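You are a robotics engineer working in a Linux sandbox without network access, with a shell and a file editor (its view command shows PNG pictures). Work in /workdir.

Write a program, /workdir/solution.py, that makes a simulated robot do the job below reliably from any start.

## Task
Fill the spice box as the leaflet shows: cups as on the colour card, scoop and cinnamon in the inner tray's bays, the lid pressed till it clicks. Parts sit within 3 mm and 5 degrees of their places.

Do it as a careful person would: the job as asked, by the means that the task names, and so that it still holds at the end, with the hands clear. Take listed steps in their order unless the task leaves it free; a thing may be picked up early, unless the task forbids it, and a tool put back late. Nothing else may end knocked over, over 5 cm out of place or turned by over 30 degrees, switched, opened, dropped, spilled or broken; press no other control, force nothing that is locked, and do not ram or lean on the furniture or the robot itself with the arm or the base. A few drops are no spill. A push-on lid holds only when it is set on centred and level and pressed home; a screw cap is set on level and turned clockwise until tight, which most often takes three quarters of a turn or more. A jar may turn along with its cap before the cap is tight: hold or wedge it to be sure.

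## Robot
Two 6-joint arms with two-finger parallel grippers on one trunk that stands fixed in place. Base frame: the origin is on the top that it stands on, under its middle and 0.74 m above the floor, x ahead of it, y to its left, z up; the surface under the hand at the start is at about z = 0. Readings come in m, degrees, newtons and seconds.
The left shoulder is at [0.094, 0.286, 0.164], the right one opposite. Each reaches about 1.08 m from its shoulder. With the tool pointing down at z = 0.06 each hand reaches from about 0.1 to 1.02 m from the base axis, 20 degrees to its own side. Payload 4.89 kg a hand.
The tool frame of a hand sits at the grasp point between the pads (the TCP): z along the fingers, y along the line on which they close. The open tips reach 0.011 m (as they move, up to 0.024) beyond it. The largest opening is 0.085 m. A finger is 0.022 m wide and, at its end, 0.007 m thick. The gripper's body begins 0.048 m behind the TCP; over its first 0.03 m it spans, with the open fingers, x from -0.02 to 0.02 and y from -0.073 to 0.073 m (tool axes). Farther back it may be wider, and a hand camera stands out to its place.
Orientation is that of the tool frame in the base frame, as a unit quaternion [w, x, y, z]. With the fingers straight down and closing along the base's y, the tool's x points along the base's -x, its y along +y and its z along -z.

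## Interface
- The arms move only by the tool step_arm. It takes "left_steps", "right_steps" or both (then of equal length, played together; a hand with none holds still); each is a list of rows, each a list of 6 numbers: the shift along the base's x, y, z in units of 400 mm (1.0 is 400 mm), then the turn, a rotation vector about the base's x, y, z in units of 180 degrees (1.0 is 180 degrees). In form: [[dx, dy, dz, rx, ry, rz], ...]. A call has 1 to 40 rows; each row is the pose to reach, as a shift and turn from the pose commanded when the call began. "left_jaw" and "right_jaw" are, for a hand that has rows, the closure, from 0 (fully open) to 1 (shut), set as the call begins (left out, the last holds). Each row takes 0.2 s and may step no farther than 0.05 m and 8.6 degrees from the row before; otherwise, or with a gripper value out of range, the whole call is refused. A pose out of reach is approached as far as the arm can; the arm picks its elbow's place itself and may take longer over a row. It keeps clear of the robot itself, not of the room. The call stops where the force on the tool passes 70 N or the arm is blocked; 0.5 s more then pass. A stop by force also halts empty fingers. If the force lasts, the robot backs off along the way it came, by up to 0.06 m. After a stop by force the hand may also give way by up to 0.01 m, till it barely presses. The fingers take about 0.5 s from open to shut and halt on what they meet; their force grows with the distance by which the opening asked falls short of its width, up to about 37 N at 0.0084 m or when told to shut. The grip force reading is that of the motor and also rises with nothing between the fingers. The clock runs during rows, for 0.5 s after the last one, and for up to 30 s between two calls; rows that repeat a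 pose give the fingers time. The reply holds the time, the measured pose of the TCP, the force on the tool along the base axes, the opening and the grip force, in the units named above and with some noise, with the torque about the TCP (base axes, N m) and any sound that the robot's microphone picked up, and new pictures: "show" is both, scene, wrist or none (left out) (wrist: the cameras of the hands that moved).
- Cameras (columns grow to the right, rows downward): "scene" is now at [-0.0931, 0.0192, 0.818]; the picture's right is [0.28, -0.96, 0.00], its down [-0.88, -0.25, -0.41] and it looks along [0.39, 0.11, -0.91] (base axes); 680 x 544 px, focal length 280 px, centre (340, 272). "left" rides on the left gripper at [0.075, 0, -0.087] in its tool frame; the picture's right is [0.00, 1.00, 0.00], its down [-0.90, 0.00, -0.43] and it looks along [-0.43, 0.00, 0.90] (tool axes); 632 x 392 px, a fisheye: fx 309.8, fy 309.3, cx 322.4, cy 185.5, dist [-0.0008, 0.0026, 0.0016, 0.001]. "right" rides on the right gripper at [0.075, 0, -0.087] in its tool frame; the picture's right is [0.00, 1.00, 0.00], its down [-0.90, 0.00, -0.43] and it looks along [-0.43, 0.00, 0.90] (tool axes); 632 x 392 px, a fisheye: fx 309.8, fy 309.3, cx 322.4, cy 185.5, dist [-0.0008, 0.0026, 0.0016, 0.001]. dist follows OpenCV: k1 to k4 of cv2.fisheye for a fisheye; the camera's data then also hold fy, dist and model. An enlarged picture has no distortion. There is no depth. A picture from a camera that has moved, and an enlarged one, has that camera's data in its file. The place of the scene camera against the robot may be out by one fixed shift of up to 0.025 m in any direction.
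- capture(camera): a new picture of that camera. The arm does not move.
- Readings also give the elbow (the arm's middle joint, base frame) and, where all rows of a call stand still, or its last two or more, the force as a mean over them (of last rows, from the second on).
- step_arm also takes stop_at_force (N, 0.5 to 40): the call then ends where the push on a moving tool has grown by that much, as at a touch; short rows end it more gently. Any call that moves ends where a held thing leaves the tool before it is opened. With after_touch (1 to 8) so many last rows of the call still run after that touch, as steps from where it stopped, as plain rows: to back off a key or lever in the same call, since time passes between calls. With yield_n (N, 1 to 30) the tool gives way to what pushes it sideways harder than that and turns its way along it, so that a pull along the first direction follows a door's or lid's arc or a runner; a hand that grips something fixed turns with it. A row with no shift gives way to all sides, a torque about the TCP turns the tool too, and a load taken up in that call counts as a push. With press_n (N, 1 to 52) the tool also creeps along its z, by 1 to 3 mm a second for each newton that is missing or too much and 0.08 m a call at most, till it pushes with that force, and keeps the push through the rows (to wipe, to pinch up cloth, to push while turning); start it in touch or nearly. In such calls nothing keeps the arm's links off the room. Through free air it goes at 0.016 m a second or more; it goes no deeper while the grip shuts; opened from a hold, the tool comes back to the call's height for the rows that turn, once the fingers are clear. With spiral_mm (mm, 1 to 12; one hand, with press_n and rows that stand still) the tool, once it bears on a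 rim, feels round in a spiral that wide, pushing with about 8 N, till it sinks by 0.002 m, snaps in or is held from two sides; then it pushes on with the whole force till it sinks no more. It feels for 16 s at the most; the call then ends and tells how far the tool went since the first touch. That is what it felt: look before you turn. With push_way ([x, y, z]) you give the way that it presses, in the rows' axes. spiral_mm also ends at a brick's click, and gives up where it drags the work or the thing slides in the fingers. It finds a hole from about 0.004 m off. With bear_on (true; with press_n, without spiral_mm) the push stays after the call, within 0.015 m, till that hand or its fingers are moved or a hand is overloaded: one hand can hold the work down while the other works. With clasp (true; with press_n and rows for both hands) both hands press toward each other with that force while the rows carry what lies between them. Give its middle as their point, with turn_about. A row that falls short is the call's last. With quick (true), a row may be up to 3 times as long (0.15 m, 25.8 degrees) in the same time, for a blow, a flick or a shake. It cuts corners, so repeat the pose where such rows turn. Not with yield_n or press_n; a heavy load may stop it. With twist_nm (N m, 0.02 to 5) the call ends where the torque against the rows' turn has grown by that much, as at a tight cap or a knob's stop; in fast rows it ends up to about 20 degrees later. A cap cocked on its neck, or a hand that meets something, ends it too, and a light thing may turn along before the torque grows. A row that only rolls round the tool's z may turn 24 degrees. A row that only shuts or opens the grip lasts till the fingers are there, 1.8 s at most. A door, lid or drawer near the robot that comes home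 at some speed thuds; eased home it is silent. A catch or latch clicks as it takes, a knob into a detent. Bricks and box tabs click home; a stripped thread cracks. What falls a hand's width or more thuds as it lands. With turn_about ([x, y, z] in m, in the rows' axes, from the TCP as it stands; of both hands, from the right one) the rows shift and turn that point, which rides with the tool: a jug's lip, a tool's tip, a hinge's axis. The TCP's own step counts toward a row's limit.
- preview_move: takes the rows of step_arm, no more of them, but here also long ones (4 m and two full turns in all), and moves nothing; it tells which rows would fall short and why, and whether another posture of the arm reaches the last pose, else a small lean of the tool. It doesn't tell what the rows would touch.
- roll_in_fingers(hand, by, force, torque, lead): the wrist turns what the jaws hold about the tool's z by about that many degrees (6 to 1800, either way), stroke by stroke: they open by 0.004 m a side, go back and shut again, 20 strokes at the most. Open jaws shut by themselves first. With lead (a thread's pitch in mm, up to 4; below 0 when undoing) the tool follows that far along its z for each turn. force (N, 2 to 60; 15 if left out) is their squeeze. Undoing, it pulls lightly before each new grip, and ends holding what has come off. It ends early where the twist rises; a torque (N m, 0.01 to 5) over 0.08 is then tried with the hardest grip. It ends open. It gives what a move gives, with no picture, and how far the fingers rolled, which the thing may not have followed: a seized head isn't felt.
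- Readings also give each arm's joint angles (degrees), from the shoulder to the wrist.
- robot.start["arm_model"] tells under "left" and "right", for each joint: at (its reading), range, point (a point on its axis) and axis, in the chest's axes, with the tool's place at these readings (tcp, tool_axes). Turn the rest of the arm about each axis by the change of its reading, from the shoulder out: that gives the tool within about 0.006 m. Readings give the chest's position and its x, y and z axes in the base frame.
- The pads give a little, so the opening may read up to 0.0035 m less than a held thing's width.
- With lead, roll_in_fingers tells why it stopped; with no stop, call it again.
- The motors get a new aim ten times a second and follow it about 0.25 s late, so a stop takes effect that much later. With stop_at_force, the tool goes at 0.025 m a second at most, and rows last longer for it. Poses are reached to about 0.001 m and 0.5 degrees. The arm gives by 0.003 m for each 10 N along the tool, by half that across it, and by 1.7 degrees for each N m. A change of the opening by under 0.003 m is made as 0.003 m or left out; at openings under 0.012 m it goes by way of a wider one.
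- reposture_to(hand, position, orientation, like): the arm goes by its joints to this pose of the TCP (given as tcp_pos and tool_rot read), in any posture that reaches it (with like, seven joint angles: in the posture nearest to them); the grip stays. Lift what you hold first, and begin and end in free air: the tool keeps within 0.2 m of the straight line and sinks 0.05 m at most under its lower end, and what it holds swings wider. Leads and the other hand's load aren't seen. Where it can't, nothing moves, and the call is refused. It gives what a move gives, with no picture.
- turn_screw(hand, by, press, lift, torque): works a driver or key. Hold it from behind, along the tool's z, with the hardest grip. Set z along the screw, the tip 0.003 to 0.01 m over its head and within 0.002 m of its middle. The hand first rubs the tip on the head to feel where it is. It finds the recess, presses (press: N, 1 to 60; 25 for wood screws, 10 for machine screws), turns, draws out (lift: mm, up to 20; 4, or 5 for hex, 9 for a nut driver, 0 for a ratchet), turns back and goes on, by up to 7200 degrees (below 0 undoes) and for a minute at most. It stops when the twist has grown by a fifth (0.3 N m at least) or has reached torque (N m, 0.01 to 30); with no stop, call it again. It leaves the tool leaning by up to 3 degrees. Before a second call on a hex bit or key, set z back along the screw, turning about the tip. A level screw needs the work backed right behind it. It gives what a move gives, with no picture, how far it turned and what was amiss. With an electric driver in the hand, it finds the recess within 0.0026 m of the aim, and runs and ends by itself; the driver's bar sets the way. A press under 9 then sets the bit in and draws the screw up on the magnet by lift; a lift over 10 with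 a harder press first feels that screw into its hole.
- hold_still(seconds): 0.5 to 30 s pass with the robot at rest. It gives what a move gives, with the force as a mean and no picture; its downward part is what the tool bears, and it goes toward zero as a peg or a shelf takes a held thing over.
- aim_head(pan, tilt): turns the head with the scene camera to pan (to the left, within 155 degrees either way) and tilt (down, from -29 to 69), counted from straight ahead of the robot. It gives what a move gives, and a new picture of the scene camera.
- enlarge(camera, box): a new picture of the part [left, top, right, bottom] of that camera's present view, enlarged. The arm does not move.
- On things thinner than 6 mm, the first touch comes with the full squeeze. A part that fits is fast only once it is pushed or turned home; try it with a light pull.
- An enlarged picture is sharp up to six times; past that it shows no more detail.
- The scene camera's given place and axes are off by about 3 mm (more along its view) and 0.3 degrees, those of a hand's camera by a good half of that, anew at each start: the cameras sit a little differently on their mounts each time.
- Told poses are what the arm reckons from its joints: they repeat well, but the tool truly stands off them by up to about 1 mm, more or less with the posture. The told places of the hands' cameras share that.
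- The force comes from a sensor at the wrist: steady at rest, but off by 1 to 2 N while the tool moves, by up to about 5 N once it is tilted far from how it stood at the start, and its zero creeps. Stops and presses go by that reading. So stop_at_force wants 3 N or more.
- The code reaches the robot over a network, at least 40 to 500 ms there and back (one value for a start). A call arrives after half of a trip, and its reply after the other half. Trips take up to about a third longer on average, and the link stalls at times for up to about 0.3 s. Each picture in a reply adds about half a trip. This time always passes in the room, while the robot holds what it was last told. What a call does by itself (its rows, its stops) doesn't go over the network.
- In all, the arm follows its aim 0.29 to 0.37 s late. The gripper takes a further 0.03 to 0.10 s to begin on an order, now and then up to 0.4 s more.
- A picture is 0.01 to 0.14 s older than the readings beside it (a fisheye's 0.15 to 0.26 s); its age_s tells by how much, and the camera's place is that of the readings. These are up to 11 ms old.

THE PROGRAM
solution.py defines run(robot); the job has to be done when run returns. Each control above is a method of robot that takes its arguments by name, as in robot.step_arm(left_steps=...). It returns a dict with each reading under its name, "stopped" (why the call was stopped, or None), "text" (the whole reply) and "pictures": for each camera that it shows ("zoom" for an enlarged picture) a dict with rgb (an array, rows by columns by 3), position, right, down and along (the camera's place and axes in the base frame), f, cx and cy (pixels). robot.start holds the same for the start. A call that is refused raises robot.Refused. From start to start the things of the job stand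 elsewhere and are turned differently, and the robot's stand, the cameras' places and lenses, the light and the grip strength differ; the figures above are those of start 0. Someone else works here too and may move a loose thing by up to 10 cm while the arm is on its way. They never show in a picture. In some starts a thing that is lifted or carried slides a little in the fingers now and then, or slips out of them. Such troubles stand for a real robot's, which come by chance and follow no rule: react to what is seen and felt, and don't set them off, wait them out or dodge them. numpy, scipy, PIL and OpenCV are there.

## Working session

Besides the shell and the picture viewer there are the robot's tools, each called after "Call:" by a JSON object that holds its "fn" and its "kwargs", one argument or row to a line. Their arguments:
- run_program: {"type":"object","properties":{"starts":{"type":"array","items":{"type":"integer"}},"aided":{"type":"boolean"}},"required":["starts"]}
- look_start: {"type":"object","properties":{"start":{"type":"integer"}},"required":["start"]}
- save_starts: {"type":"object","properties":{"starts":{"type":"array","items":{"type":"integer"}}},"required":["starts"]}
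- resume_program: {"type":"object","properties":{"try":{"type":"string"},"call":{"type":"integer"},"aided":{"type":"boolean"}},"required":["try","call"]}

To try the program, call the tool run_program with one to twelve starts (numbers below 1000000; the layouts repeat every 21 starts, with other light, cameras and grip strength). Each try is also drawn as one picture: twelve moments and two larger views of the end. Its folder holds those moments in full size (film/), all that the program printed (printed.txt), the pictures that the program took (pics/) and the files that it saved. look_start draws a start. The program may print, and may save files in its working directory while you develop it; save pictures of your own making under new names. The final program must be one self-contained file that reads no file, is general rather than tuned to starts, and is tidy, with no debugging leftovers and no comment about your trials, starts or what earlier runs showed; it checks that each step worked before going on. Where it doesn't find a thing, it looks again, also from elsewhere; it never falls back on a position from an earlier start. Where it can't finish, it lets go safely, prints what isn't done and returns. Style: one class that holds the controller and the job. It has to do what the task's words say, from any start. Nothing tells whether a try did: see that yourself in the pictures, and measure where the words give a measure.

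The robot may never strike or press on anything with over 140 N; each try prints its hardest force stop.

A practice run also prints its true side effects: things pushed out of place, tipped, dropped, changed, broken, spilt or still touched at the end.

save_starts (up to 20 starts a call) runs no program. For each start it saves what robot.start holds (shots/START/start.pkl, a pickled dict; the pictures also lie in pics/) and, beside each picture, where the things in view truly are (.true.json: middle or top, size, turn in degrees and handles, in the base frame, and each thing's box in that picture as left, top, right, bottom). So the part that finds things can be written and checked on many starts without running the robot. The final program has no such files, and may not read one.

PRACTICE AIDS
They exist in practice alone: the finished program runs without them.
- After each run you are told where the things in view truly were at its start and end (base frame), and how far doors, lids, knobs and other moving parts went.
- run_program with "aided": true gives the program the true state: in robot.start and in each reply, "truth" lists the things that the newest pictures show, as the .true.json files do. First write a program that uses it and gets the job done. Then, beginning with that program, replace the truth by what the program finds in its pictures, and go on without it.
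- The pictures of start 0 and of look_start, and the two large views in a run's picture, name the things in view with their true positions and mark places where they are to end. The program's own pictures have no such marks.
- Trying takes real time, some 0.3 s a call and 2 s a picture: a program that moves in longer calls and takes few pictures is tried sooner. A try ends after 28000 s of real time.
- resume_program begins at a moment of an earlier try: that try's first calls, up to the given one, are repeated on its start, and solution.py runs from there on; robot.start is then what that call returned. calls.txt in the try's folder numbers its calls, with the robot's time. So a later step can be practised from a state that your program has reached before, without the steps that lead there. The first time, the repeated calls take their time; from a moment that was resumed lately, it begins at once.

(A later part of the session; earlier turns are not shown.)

```bash
cd /workdir; ls; ls runs | tail -30; cat dev/inject.py; cat dev/hook.py; cat dev/build.sh
```

```text
dev
pics
runs
shots
solution.py
start0
020_start16
020_start5
020_start7
020_start8
020_start9
021_start0
022_start1
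022_start10
022_start11
022_start23
022_start24
022_start25
022_start27
022_start33
022_start38
022_start39
022_start40
022_start9
023_start25
023_start42
023_start44
023_start45
023_start47
023_start49
023_start50
023_start55
023_start56
023_start57
023_start58
023_start59

# ---- dev: lets things drop on purpose, to practise the recovery
import os,re
_S=int(re.search(r'start(\d+)',os.getcwd()).group(1)) if re.search(r'start(\d+)',os.getcwd()) else 0
_Dev=Dev
class Dev(_Dev):
    rng=None
    def carry(s,leave):
        n=s.load['name']
        if s.rng is None:
            s.rng=np.random.default_rng(int(abs(s.robot.start['left_tcp_pos'][0]*1e4+s.robot.start['right_tcp_pos'][1]*1e7)))
            s.todo=[['tray','cinnamon','scoop','lid'],['cinnamon','scoop','lid'],['lid'],['scoop','lid']][s.rng.integers(4)]
        if n not in s.todo or sys._getframe(1).f_code.co_name!='place' or np.hypot(*(leave-s.places['box'])[:2])>.1: return super().carry(leave)
        s.todo.remove(n); hand,start=s.hand,s.pose(s.hand)
        height=BOX_HEIGHT+0.016+s.load['hand'][2]-s.load['thing'][2]
        s.move(hand,[start+[0,0,.012,0,0,0]],.006)
        P=s.route(hand,s.arch(hand,s.pose(hand),np.r_[leave[:2],height,leave[3:]],height),.028)
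        ob=s.cylinders([o for o in s.places if o!=n and not s.in_box(o) or o=='box'])[3:]; size=.085 if n in('tray','lid') else .02
        over=[i for i,p in enumerate(P) if i>2 and (np.hypot(*(p[:2]-ob[:,:2]).T)-ob[:,2]).min()<size]
        k=max(2,over[int(s.rng.random()**1.5*len(over))]-1)
        s.step(hand,s.rows(hand,P[:k]))
        s.step(hand,s.rows(hand,[P[k]+[.004,0,0,0,0,0]]*3),s.load['grip']['free']); s.set_opening(s.load['grip']['hold'])
        t=s.true[_N[n]]; s.log('INJECT',n,_f(P[k]),t['centre'],t['yaw'],'tilt',t['tilt'],t['foot_top_z'],'from box %.3f'%np.hypot(*(np.array(t['centre'][:2])-s.tpose('box')[:2]))); return False


# ---- dev harness (logging only)
import pickle, sys, traceback
_N={'salt':'salt cup','cardamom':'cardamom cup','chilli':'chilli cup','turmeric':'turmeric cup','cumin':'cumin cup','coriander':'coriander cup','mustard':'mustard seed cup','tray':'inner tray','cinnamon':'cinnamon bundle','scoop':'spice scoop','lid':'spice box lid','box':'spice box'}
_LOG=open('log.txt','w'); _REC=[]
def _f(p): return '['+' '.join(['%.4f'%x for x in p[:3]]+['%.0f'%x for x in p[3:5]])+']'
class _Rob:
    def __init__(s,r,o): s._r=r; s._o=o; s.start=r.start; s.Refused=r.Refused; s.n=0
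    def __getattr__(s,k):
        def call(**a):
            s.n+=1
            try: r=getattr(s._r,k)(**a)
            except s.Refused as e: s._o.log('REFUSED',k,str(e)[:200]); raise
            for t in r.get('truth') or []:
                o=s._o.true.get(t['name']); mine=s._o.held==t['name']
                if o and not mine and (np.abs(np.subtract(o['centre'],t['centre'])).max()>.0045 or abs(o['tilt']-t['tilt'])>4): s._o.log('  JUMP',t['name'],o['centre'],o['yaw'],'->',t['centre'],t['yaw'],'tilt',t['tilt'])
                s._o.true[t['name']]=t
                if mine and not s._o.load: s._o.held=None
            if k in('capture','enlarge'): s._o.lasttruth=r.get('truth')
            if k=='preview_move' and 'every row' not in r['text']: s._o.log('  preview',r['text'][:130].replace('\n',' '))
            if k=='step_arm':
                h='left' if 'left_steps' in a else 'right'
                if r['stopped']: s._o.log('  STOP',r['stopped'][:75],r[h+'_tcp_pos'],r[h+'_force'],r[h+'_gripper_width'])
                if r.get('heard'): s._o.log('  HEARD',r['heard'])
            return r
        return call
class Dev(SpiceBoxFiller):
    def __init__(s,robot):
        s.true={t['name']:t for t in robot.start.get('truth') or []}; s.held=None; s.rec={}; s.data=[]; s.lasttruth=None
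        super().__init__(_Rob(robot,s))
    def log(s,*a): print('%4d %6.1f'%(s.robot.n,s.reply['time']),*a,file=_LOG,flush=True)
    def rel(s,p):
        h=s.pose(s.hand); return (s.axes([0,0,0,h[3],0,0]).T@(p[:3]-h[:3])*1e3)
    def trel(s,n):
        t=s.tpose(n); return np.r_[s.rel(t),t[4]] if t is not None else np.full(4,np.nan)
    def set_down(s,target,*a):
        l=s.load; n=l['name']; s.rec=dict(name=n,hand=s.hand,w=l['grip']['width'],target=target,yaw=l['hand'][3],seen=s.rel(l['thing']),held=s.trel(n),leave=s.carried(l['hand'],l['thing'],target),box=s.places['box'].copy(),tbox=s.tpose('box'))
        return super().set_down(target,*a)
    def set_opening(s,o):
        n=s.load and s.load['name']
        if n: s.rec.update(down=s.trel(n),at=s.pose(s.hand),F=s.reply[s.hand+'_force'])
        super().set_opening(o)
        if n: s.rec.update(open=s.trel(n))
    def tpose(s,n):
        t=s.true.get(_N[n]); return None if t is None else np.array([*t['centre'][:2],t['foot_top_z'][0],t['yaw'],t['tilt'],0])
    def err(s,n,p):
        t=s.tpose(n)
        if t is None: return ''
        d=(p-t)[:3]*1e3
        return 'err(%.1f %.1f %.1f%s%s)'%(*d,' %.1fdeg'%s.wrap(p[3]-t[3],SYMMETRY[n]) if n in SYMMETRY else '',' TILT %d'%t[4] if t[4]>1 else '')
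    def view_of(s,p):
        v=super().view_of(p); v['id']=len(s.data); fr=sys._getframe(2)
        while fr.f_code.co_name in('look','look_into_box','<listcomp>','sight'): fr=fr.f_back
        s.data.append(dict({k:x for k,x in v.items() if k not in('log','rgb')},png=cv2.imencode('.png',p['rgb'],[cv2.IMWRITE_PNG_COMPRESSION,1])[1],truth=s.lasttruth,tag=fr.f_code.co_name,hand=s.hand,n=s.robot.n,fits=[],load=s.load and dict(s.load),box=s.places.get('box',np.zeros(0)).copy(),wood=None)); return v
    def fit(s,v,n,g,sl=.3):
        p,q=super().fit(v,n,g,sl); fr=sys._getframe(1); fr=fr.f_back if fr.f_code.co_name=='measure' else fr; fr=fr.f_back if fr.f_code.co_name in('<listcomp>','follow') else fr; who=fr.f_code.co_name
        d=s.data[v['id']]; d['fits'].append((who,n,np.array(g),sl,p,q)); d['wood']=v['wood']
        if who!='calibrate' and not(who=='find' and v.get('model')=='fisheye') and not(who=='inspect' and q>.7 and np.abs(p-g)[:2].max()<.0004):
            s.log('  fit #%d'%v['id'],who,n,_f(p),'q %.2f'%q,'d(%.1f %.1f %.1f %.1f %.1f %.1f)'%(*(p-g)[:3]*1e3,*(p-g)[3:]),s.err(n,p))
        return p,q
    def calibrate(s):
        super().calibrate(); m=s.mount[s.hand]; s.log('calib',s.hand,(m[:3]*1e3).round(1),np.degrees(m[3:]).round(2),s.err('box',s.places['box']))
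    def pick(s,n,grip,take):
        s.log('PICK',n,s.hand,'w',grip['width'],_f(take)); ok=super().pick(n,grip,take); s.held=_N[n] if ok else None; s.log('  picked',ok,'w',s.reply[s.hand+'_gripper_width'],'dz %.1f'%((s.pose(s.hand)[2]-take[2])*1e3)); return ok
    def place(s,leave,spot):
        s.log('  to',_f(leave),'spot' if spot is not None else ''); ok=super().place(leave,spot)
        if not ok: s.log('  PLACE FAILED')
        return ok
    def locate(s,n): s.log('LOCATE',n); super().locate(n)
    def set_aside(s): s.log('SET ASIDE'); super().set_aside()
    def let_go(s):
        n=s.load['name']; s.log('  let go',_f(s.pose(s.hand)),'F',s.reply[s.hand+'_force'],'w',s.reply[s.hand+'_gripper_width']); super().let_go()
        r=s.rec; r.setdefault('name',n); r.update(end=s.tpose(n),tbox2=s.tpose('box')); _REC.append(r); s.rec={}
        if 'seen' in r: s.log('  rel seen',r['seen'].round(1),'held',r['held'].round(1),'down',r['down'].round(1),'open',r['open'].round(1),'track',((r['at']-r['leave'])[:3]*1e3).round(1))
    def inspect(s):
        super().inspect(); s.log('  inspect',' '.join('%s(%.1f %.1f%s)'%(n[:4],*(s.places[n]-s.goal(n))[:2]*1e3,' %.1fd'%s.wrap((s.places[n]-s.goal(n))[3],SYMMETRY[n]) if n in SYMMETRY else '') for n in s.contents() if not s.covered(n)))
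    def move(s,h,st,pace=.04,**o):
        ok=super().move(h,st,pace,**o)
        if not ok and not s.reply['stopped']: s.log('  SHORT',_f(st[-1]),_f(s.pose(h)))
        return ok
    def score(s):
        b=s.tpose('box')
        if b is None: return ''
        out=[]
        for n in PARTS:
            t=s.tpose(n)
            if t is None: out.append(n+'?'); continue
            g=b[:2]+(RING_RADIUS*s.heading(CUPS[n]) if CUPS.get(n) is not None else [BAY_OFFSET*(1 if n=='cinnamon' else -1),0] if n in LONG else 0)
            out.append('%.1f'%(np.hypot(*(t[:2]-g))*1e3)+('/%d'%s.wrap(t[3]+90,SYMMETRY[n]) if n in SYMMETRY else '')+('T%d'%t[4] if t[4]>1 else ''))
        return ' '.join(out)
def run(robot):
    d=Dev(robot)
    try: d.run()
    except Exception: traceback.print_exc(file=sys.stdout)
    pickle.dump(d.data,open('data.pkl','wb')); pickle.dump(_REC,open('rec.pkl','wb')); print('END',d.score(),{k[:4]:v for k,v in d.tries.items() if v>2})
cd /workdir; cat dev/sol.py dev/hook.py "$@" > solution.py; python -c "import ast;ast.parse(open('/workdir/solution.py').read())"
```

```bash
cd /workdir; sed -n 1,450p dev/sol.py
```

```text
"""Fills the spice box as its leaflet and colour card show, and presses the lid shut.

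A pose is [x, y, z, yaw, pitch, roll] in metres and degrees, in the base frame.  A thing's pose is
that of the middle of its foot, with x along its length.  A hand's pose is that of its TCP; its
angles are zero with the fingers straight down and the camera toward the robot, and its pitch is
called lean.
"""
import cv2
import numpy as np
from scipy import ndimage
from scipy.spatial.transform import Rotation

# The job, in the leaflet's order.  Each cup's bearing in the ring is that on the colour card.
CUPS = {"salt": None, "cardamom": -60, "chilli": -120, "turmeric": 180, "cumin": 120, "coriander": 60, "mustard": 0}
PARTS = [*CUPS, "tray", "cinnamon", "scoop", "lid"]
THINGS = ["box", *PARTS]
RING_RADIUS, BAY_OFFSET = 0.059, 0.0422
BOX_RADIUS, BOX_HEIGHT = 0.092, 0.074
SEAT = {"box": 0.0, "cup": 0.004, "tray": 0.042, "cinnamon": 0.045, "scoop": 0.045, "lid": 0.063}
HOLDERS = {"cup": "box", "cinnamon": "tray", "scoop": "tray"}
SYMMETRY = {"tray": 180, "cinnamon": 180, "scoop": 360}
LONG = ("cinnamon", "scoop")

# The room that things take up, as upright cylinders: (place along the thing, radius, height).
BULK = {
    "box": [(0, 0.093, BOX_HEIGHT)],
    "cup": [(0, 0.028, 0.038)],
    "tray": [(0, 0.087, 0.008), (0, 0.0105, 0.027)],
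    "cinnamon": [(x, 0.014, 0.019) for x in (-0.026, 0, 0.026)],
    "scoop": [(x, 0.014, 0.014) for x in (-0.0235, 0, 0.0235)],
    "lid": [(0, 0.097, 0.016), (0, 0.014, 0.040)],
}

# Grips: the opening on the thing, the opening to come and go with, the opening asked for to hold,
# the fingertips' height over the thing's foot, the pads' bite, and for long things the hand's turn
# and place on them.  A thing goes into the box by its first grip; the second serves to bring it out
# of a tight spot.  Cups stand too close in the box for anything but fingers spread inside them.
# These reach almost to the spice, so they let go a little higher, lest they drag it as they shut.
SPREAD = dict(width=0.030, free=0.008, hold=0.030, tips=0.0247, bite=0, spare=0.0018)
GRIPS = {
    "cup": [SPREAD, dict(width=0.054, free=0.070, hold=0.047, tips=0.010, bite=0.012)],
    "tray": [dict(width=0.021, free=0.033, hold=0.011, tips=0.011, bite=0.008)],
    "cinnamon": [dict(width=0.072, free=0.084, hold=0.063, tips=0.0068, bite=0.004, turn=90),
                 dict(width=0.020, free=0.032, hold=0.011, tips=0.002, bite=0.003, turn=0)],
    "scoop": [dict(width=0.012, free=0.023, hold=0.0, tips=0.0064, bite=0.003, turn=0, along=0.005),
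              dict(width=0.074, free=0.085, hold=0.065, tips=0.005, bite=0.003, turn=90)],
    "lid": [dict(width=0.028, free=0.042, hold=0.018, tips=0.021, bite=0.010)],
}

# Colours against that of the table: log red/green, log green/blue, log green.
TINT = np.array([[1, 0, 0], [-1, 1, 1], [0, -1, 0]], np.float32)
TINT_SCATTER = np.float32([0.06, 0.10, 0.40])
COLOURS = {
    "salt": (-0.28, -0.22, 0.77), "cardamom": (-0.41, 0.34, 0.12), "chilli": (0.75, -0.10, -0.60),
    "turmeric": (0.06, 1.05, 0.36), "cumin": (0.0, 0.10, -0.29), "coriander": (-0.13, 0.12, 0.30),
    "mustard": (-0.20, -0.22, -0.68), "cinnamon": (0.20, 0.13, -0.12), "scoop": (-0.08, 0.10, 0.65),
    "table": (0, 0, 0),
}
CELL = 0.002

# The robot.  A finger's back is FINGER_THICKNESS from its pad at FINGER_RISE over its tip.
HANDS = ("left", "right")
DOWN = np.diag([-1.0, 1.0, -1.0])
EYE, SIGHT = np.array([0.075, 0, -0.087]), np.array([-0.326, 0, 0.946])
OPEN = 0.085
FINGER_RISE = np.array([0, 0.006, 0.008, 0.016, 0.026, 0.033, 0.040, 0.055, 0.070])
FINGER_THICKNESS = np.array([0.007, 0.007, 0.012, 0.013, 0.014, 0.017, 0.024, 0.035, 0.045])
WRIST_NEAREST, WRIST_FARTHEST = 0.236, 0.86
CRUISE = 0.14
PARKED = {"left": np.array([-0.03, 0.91, 0.30, 70, 0, 0]), "right": np.array([0.40, -0.40, 0.30, 0, 0, 0])}
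LOOKOUTS = [(0.20, -0.45), (0.42, -0.36), (0.40, -0.08), (0.15, -0.19),
            (0.13, 0.17), (0.40, 0.15), (0.22, 0.38), (0.42, 0.45), (0.20, 0.60)]


class SpiceBoxFiller:
    def __init__(self, robot):
        self.robot = robot
        self.reply = robot.start
        self.base = {hand: np.array(robot.start["arm_model"][hand]["point"][0][:2]) for hand in HANDS}
        self.shapes = self.build_shapes()
        self.mount = {}
        self.places = {}
        self.hand = None
        self.load = None
        self.clicked = False
        self.latest = None
        self.tries = dict.fromkeys(PARTS, 0)
        self.balks = []

    # ------------------------------------------------------------------ the job

    def run(self):
        try:
            self.survey()
            while not self.clicked:
                name = next((part for part in PARTS if not self.in_place(part)), None)
                self.tries[name or "lid"] += 1
                if self.tries[name or "lid"] > 9:
                    raise RuntimeError(f"the {name or 'lid'} will not go to its place")
                if name:
                    self.transfer(name)
                else:
                    self.press_lid()
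            print("The spice box is filled and its lid has clicked shut.")
        except (RuntimeError, self.robot.Refused) as trouble:
            undone = [part for part in PARTS if part == "lid" or not self.in_place(part)]
            print(f"Stopped: {trouble}. Not done: {', '.join(undone)}.")
        self.withdraw()

    def withdraw(self):
        if self.load:
            self.set_aside()
        if self.hand:
            self.travel(self.hand, PARKED[self.hand])

    def goal(self, name):
        box = self.places["box"]
        goal = np.array([*box[:2], SEAT[self.kind(name)], 90, 0, 0])
        if CUPS.get(name) is not None:
            goal[:2] += RING_RADIUS * self.heading(CUPS[name])
        elif name in LONG and self.in_box("tray"):
            tray = self.places["tray"]
            goal[3] = -90 + self.wrap(tray[3] - 90, 180)
            goal[:2] = tray[:2] + BAY_OFFSET * self.heading(goal[3] + (90 if name == "cinnamon" else -90))
        return goal

    def in_box(self, name):
        return (name in self.places and "box" in self.places
                and np.hypot(*(self.places[name] - self.places["box"])[:2]) < BOX_RADIUS)

    def grounded(self, name, pose):
        """The pose upright, at the height at which the thing would stand there."""
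        inside = "box" in self.places and np.hypot(*(pose - self.places["box"])[:2]) < BOX_RADIUS
        return np.r_[pose[:2], SEAT[self.kind(name)] * inside, pose[3], 0, 0]

    def covered(self, name):
        covers = {"cup": ("tray", "lid"), "lid": (), "box": ("lid",)}.get(self.kind(name), ("lid",))
        return self.in_box(name) and any(self.in_box(cover) for cover in covers)

    def in_place(self, name):
        if not self.in_box(name):
            return False
        miss = self.places[name] - self.goal(name)
        turned = abs(self.wrap(miss[3], SYMMETRY[name])) if name in SYMMETRY else 0
        shift, turn = (0.0018, 2.5) if name == self.latest and self.tries[name] < 4 else (0.0026, 4.0)
        return self.covered(name) or (np.hypot(*miss[:2]) <= shift and turned <= turn)

    def transfer(self, name):
        """Moves a part to its place, or else to a spot from which it can be taken there."""
        self.latest = name
        spot, way = None, self.choose(self.ways(name, self.places[name], self.goal(name)))
        if way is None:
            spot, way = self.stopover(name)
        hand, grip, take, leave = way
        done = self.pick(name, grip, take) and self.place(leave, spot)
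        self.inspect()
        if not done:
            self.balks.append((name, hand, round(take[3] / 15), take[4]))
            if not self.in_box(name):
                self.locate(name)

    def pick(self, name, grip, take):
        hand, planned = self.hand, self.places[name].copy()
        top = planned[2] + BULK[self.kind(name)][-1][2]
        landmark = HOLDERS.get(self.kind(name), name) if self.in_box(name) else name
        hover = self.raised(take, max(top + 0.012, 0.048) + self.tip(grip["free"]))
        if not (self.travel(hand, hover, opening=grip["free"]) and self.follow(self.picture(), landmark)
                and self.lower(self.carried(take, planned, self.places[name])) < 0.002):
            return False
        self.set_opening(grip["hold"])
        self.load = dict(name=name, grip=grip, hand=self.pose(hand), thing=self.places[name].copy())
        if abs(self.opening() - grip["width"]) > 0.005:
            self.let_go()
            return False
        self.check_load(self.picture())
        return True

    def place(self, leave, spot):
        """Carries the load to its place, or to a spot on the table, and lets it go there."""
        name = self.load["name"]
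        holder = HOLDERS.get(self.kind(name)) if spot is None else None
        for _ in range(3):
            if not self.carry(self.carried(self.load["hand"], self.load["thing"], self.target(name, leave, spot))):
                break
            view = self.picture()
            if not self.check_load(view) or (holder and not self.follow(view, holder)):
                break
            if self.set_down(self.target(name, leave, spot)):
                return True
        self.set_aside()
        return False

    def target(self, name, leave, spot):
        """Where the load is to stand, turned so that the hand's yaw comes nearest to the planned one."""
        target = self.goal(name) if spot is None else spot.copy()
        yaw = self.load["thing"][3] + leave[3] - self.load["hand"][3]
        target[3] = yaw + self.wrap(target[3] - yaw, SYMMETRY[name]) if name in SYMMETRY else yaw
        return target

    def carry(self, leave):
        """Takes the load over the hand's pose leave, no higher than the things on the way require."""
        hand, start = self.hand, self.pose(self.hand)
        height = BOX_HEIGHT + 0.016 + self.load["hand"][2] - self.load["thing"][2]
        lifted = start + [0, 0, np.clip(height - start[2], 0, 0.012), 0, 0, 0]
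        above = np.r_[leave[:2], height, leave[3:]]
        return self.move(hand, [lifted], 0.006) and self.move(hand, self.arch(hand, lifted, above, height), 0.028)

    def check_load(self, view):
        """Tells whether the load is in the fingers, and notes how it sits there if enough of it shows."""
        hand, load = self.pose(self.hand), self.load
        expected = self.carried(load["thing"], load["hand"], hand)
        seen, agreement = self.fit(view, load["name"], expected, 0.45)
        if agreement >= 0.65:
            load.update(hand=hand, thing=np.r_[seen[:2], expected[2], seen[3], 0, 0])
        return agreement >= 0.42 if load["grip"] is SPREAD else not self.dropped()

    def dropped(self):
        """Whether pinching fingers have shut on nothing."""
        return self.load["grip"] is not SPREAD and self.opening() < self.load["grip"]["hold"] + 0.002

    def set_down(self, target, leeway=0.007):
        """Lets the load go at the target, unless it touches something more than leeway too early."""
        hand, load = self.hand, self.load
        leave = self.carried(load["hand"], load["thing"], target) + [0, 0, load["grip"].get("spare", 0), 0, 0, 0]
        self.move(hand, [np.r_[leave[:2], self.pose(hand)[2] - 0.006, leave[3:]]], 0.004)
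        if self.lower(leave) > leeway or self.dropped():
            return False
        self.places[load["name"]] = target
        self.let_go()
        return True

    def let_go(self):
        self.set_opening(self.load["grip"]["free"])
        self.load = None
        self.move(self.hand, [self.raised(self.pose(self.hand), CRUISE)], 0.02)

    def set_aside(self):
        """Frees the hand: puts the load, if it is still there, on a free spot near where it came from."""
        hand, load, name = self.hand, self.load, self.load["name"]
        for spot in self.free_spots(name, self.places[name])[:20]:
            leave = self.carried(load["hand"], load["thing"], spot)
            if (not self.dropped() and self.in_reach(hand, leave) and self.can_visit(hand, leave)
                    and self.carry(leave) and self.set_down(spot, 0.025)):
                return
        if not self.dropped():
            self.lower(self.pose(hand) * [1, 1, 0, 1, 1, 1])
        self.places[name] = self.grounded(name, self.carried(load["thing"], load["hand"], self.pose(hand)))
        self.let_go()

    def press_lid(self):
        """Presses on the knob with the shut fingers, harder each time, till the lid clicks."""
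        hand, lid = self.hand, self.places["lid"]
        knob = np.array([*lid[:2], SEAT["lid"] + BULK["lid"][1][2] + self.tip(0), self.pose(hand)[3], 0, 0])
        self.travel(hand, knob + [0, 0, 0.02, 0, 0, 0], opening=0)
        early = self.lower(knob - [0, 0, 0.004, 0, 0, 0]) - 0.004
        if self.reply["stopped"] and early < 0.004:
            for force in (25, 38, 52):
                if not self.clicked:
                    self.step(hand, [[0] * 6] * 10, press_n=force)
        self.move(hand, [self.raised(self.pose(hand), CRUISE + 0.03)], 0.02)
        if not self.clicked:
            self.locate("lid")
            self.transfer("lid")

    # ------------------------------------------------------------------ planning

    def grasp(self, grip, thing, yaw, lean):
        slant = np.radians(lean)
        height = grip["tips"] + grip["bite"] * np.cos(slant) + 0.011 * abs(np.sin(slant))
        touch = np.r_[thing[:2] + grip.get("along", 0) * self.heading(thing[3]), thing[2] + height, yaw, lean, 0]
        return self.backed(touch, self.tip(min(grip["width"], grip["free"])) - grip["bite"])

    def hand_points(self, pose, opening):
        reach = self.tip(opening)
        corners = np.vstack([
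            np.c_[np.where(FINGER_RISE < 0.03, 0.0115, 0.0135), opening / 2 + FINGER_THICKNESS, reach - FINGER_RISE],
            [[0.0115, opening / 2, reach], [0.02, opening / 2 + 0.014, reach - 0.039], [0.02, 0.073, -0.048],
             [0.02, 0.04, -0.048], [0.04, 0.03, -0.08], [0.045, 0.045, -0.15]]])
        points = np.vstack([corners * [x, y, 1] for x in (-1, 0, 1) for y in (-1, 1)]
                           + [EYE + [x, y, 0.015] for x in (-0.015, 0.025) for y in (-0.025, 0.025)])
        return points @ (self.axes(pose) @ DOWN).T + pose[:3]

    def cylinders(self, names):
        """The robot's posts and the named things as rows of x, y, radius and top."""
        rows = [[*base, 0.08, 0.25] for base in self.base.values()] + [[0, 0, 0.06, 1.0]]
        for name in names:
            pose = self.places[name]
            rows += [[*pose[:2] + along * self.heading(pose[3]), radius, pose[2] + height]
                     for along, radius, height in BULK[self.kind(name)]]
        return np.array(rows)

    def awkwardness(self, hand, pose, opening, obstacles, margin):
        """Grows as the hand nears other things or leans; infinite where it cannot go with that margin to the box."""
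        if not self.in_reach(hand, pose):
            return np.inf
        points = self.hand_points(pose, opening)
        beside = np.linalg.norm(points[:, None, :2] - obstacles[:, :2], axis=2) - obstacles[:, 2]
        gaps = np.maximum(beside, points[:, 2:] - obstacles[:, 3]).min(0)
        wall = np.abs(np.linalg.norm(points[:, :2] - self.places["box"][:2], axis=1) - BOX_RADIUS) - 0.001
        gaps = np.r_[gaps, np.maximum(wall, points[:, 2] - BOX_HEIGHT).min() - margin]
        if gaps.min() < 0.001:
            return np.inf
        out = pose[:2] - self.base[hand]
        askew = abs(self.wrap(pose[3] - self.bearing(out)))
        cramped = np.interp(np.hypot(*out), [0.20, 0.26], [0.4, 0.03])
        return 30 * np.exp(-gaps / 0.006).sum() + 0.5 * pose[4] + cramped * askew

    def ways(self, name, start, end):
        """Ways to bring a thing from start to end, best first, as (hand, grip, take, leave)."""
        others = [other for other in self.places if other not in (name, "box")]
        grips = GRIPS[self.kind(name)][:1 if end[2] > 0 or (name in CUPS and start[2] > 0) else 2]
        found = []
        for hand, other in (HANDS, HANDS[::-1]):
            if start[2] == 0 and np.hypot(*(start[:2] - self.base[other])) < 0.3:
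                continue
            for rank, grip in enumerate(grips):
                obstacles = self.cylinders([other for other in others if not (grip is SPREAD and other in CUPS)])
                opening = max(grip["free"], grip["width"])
                yaws = start[3] + grip["turn"] + np.array([0, 180]) if "turn" in grip else np.arange(-180, 180, 15)
                turns = end[3] - start[3] + np.arange(0, 360, SYMMETRY[name]) if name in SYMMETRY else np.arange(0, 360, 15)
                for lean in [0] if grip is SPREAD else range(0, 41, 5):
                    leave_costs = {}
                    for yaw in yaws:
                        take = self.unwound(hand, self.grasp(grip, start, yaw, lean))
                        cost = (self.awkwardness(hand, take, opening, obstacles, 0 if start[2] else 0.002) + 30 * rank
                                + 40 * (hand != self.hand) + 60 * self.balks.count((name, hand, round(take[3] / 15), lean)))
                        for turn in turns if cost < np.inf else ():
                            key = round(yaw + turn) % 360
                            if key not in leave_costs:
                                leave = self.unwound(hand, self.grasp(grip, end, yaw + turn, lean))
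                                leave_costs[key] = leave, self.awkwardness(hand, leave, opening, obstacles, 0.002)
                            leave, more = leave_costs[key]
                            if more < np.inf:
                                found.append((cost + more + 0.03 * abs(leave[3] - take[3]), (hand, grip, take, leave)))
        return [way for _, way in sorted(found, key=lambda entry: entry[0])]

    def choose(self, ways, previews=24):
        """The first of the ways that the arm can really go."""
        refused = set()
        for hand, grip, take, leave in ways:
            if len(refused) >= previews:
                break
            if (hand, *take) in refused or (hand, *leave) in refused:
                continue
            self.use(hand)
            if not self.can_visit(hand, take):
                refused.add((hand, *take))
            elif not self.can_visit(hand, take, leave):
                refused.add((hand, *leave))
            else:
                return hand, grip, take, leave
        return None

    def free_spots(self, name, near):
        """Poses on the open table, a little way from near, that leave room round the thing; nearest first."""
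        obstacles = self.cylinders([other for other in self.places if other != name])
        size = max(abs(along) + radius for along, radius, _ in BULK[self.kind(name)])
        spots = np.mgrid[0.08:0.47 - size:0.02, -0.44:0.62:0.02].reshape(2, -1).T
        room = np.linalg.norm(spots[:, None] - obstacles[:, :2], axis=2) - obstacles[:, 2] - size
        spots = spots[(room.min(1) > 0.025) & (room[:, :2].min(1) > 0.18 - size) & (np.hypot(*(spots - near[:2]).T) > 0.06)]
        return [np.array([*spot, 0, near[3], 0, 0]) for spot in sorted(spots, key=lambda spot: np.hypot(*(spot - near[:2])))]

    def stopover(self, name):
        """A spot on the table from which the part can go to its place, and a way to bring it there."""
        start, chances = self.places[name], 8
        for spot in self.free_spots(name, start):
            spot[3] += 45 * (chances % 3 - 1) * (name in SYMMETRY)
            if self.ways(name, spot, self.goal(name)):
                way = self.choose(self.ways(name, start, spot))
                if way is not None:
                    return spot, way
                chances -= 1
                if not chances:
                    break
        raise RuntimeError(f"no hand can get at the {name}")

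    # ------------------------------------------------------------------ looking

    def survey(self, near=None):
        """Looks over the table, first from high up and then from closer, till every thing is found."""
        points = LOOKOUTS if near is None else sorted(LOOKOUTS, key=lambda point: np.hypot(*(point - near[:2])))
        for distance, shift in ((0.38, (0, 0)), (0.27, (-0.06, 0.06)), (0.27, (0.07, -0.07))):
            for point in points:
                missing = [name for name in THINGS if name not in self.places]
                if not missing:
                    return
                view = self.look(HANDS[point[1] < 0], np.array([*np.add(point, shift), 0]), distance)
                for name in missing if view else ():
                    self.find(view, name)
        missing = [name for name in THINGS if name not in self.places]
        if missing:
            raise RuntimeError(f"the {' and the '.join(missing)} cannot be found")

    def locate(self, name):
        """Finds a thing anew: where it was last, and failing that anywhere."""
        last = self.places[name]
        hand = self.hand if self.in_box(name) else HANDS[int(last[1] < 0)]
        contents = self.contents() if name == "box" else []
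        del self.places[name]
        view = self.look(hand, last[:3] + [0, 0, 0.03], 0.25)
        if not (view and self.find(view, name)):
            self.survey(last)
        for part in contents:
            self.places[part][:2] += self.places["box"][:2] - last[:2]

    def contents(self):
        return [part for part in PARTS if self.in_box(part)]

    def note(self, name, pose):
        """Sets a thing's pose; what it holds goes with it."""
        for part in self.contents():
            if name in ("box", HOLDERS.get(self.kind(part))):
                self.places[part][:2] += pose[:2] - self.places[name][:2]
        self.places[name] = pose

    def follow(self, view, name):
        """Measures a thing where it was last seen; tells whether it is still there."""
        seen = self.measure(view, name, self.places[name], 0.45)
        if seen is not None:
            self.note(name, seen)
        return seen is not None

    def inspect(self):
        """Measures the box and all that shows in it."""
        view = self.look_into_box()
        for name in [name for name in ["box", *self.contents()] if not self.covered(name)]:
            if not (view and self.follow(view, name)):
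                self.locate(name)
                view = self.look_into_box()

    def calibrate(self):
        """Finds how the camera truly sits on the hand, from the box's rim seen from three sides."""
        hand = self.hand
        for _ in range(3):
            box = self.places["box"]
            facing = self.bearing(box[:2] - self.base[hand])
            views = [self.look_into_box(facing + turn + np.array([0, -20, 20, -40, 40])) for turn in (-100, 100, 0)]
            views = [view for view in views if view]
            start = np.r_[np.zeros(6), box[:2]]
            state, slack = start.copy(), np.array([0.002, 0.002, 0.004] + [0.003] * 3 + [0.05] * 2)
            for reach in (0.009, 0.005, 0.002, 0.0015) if len(views) > 1 else ():
                terms = []
                for view in views:
                    view = self.remounted(view, state[:6])
                    points, planes, misses, strength = self.trace(view, "box", np.r_[state[6:], box[2:]], reach)
                    swing = np.cross(planes, points - view["position"])
                    terms.append(np.c_[-planes @ view["tool"], swing @ view["tool"], planes[:, :2], misses, strength])
                terms = np.vstack(terms)
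                state += self.solve(terms[:, :8], terms[:, 8], terms[:, 9], state - start, slack, reach)
            box = np.r_[state[6:], box[2:]]
```

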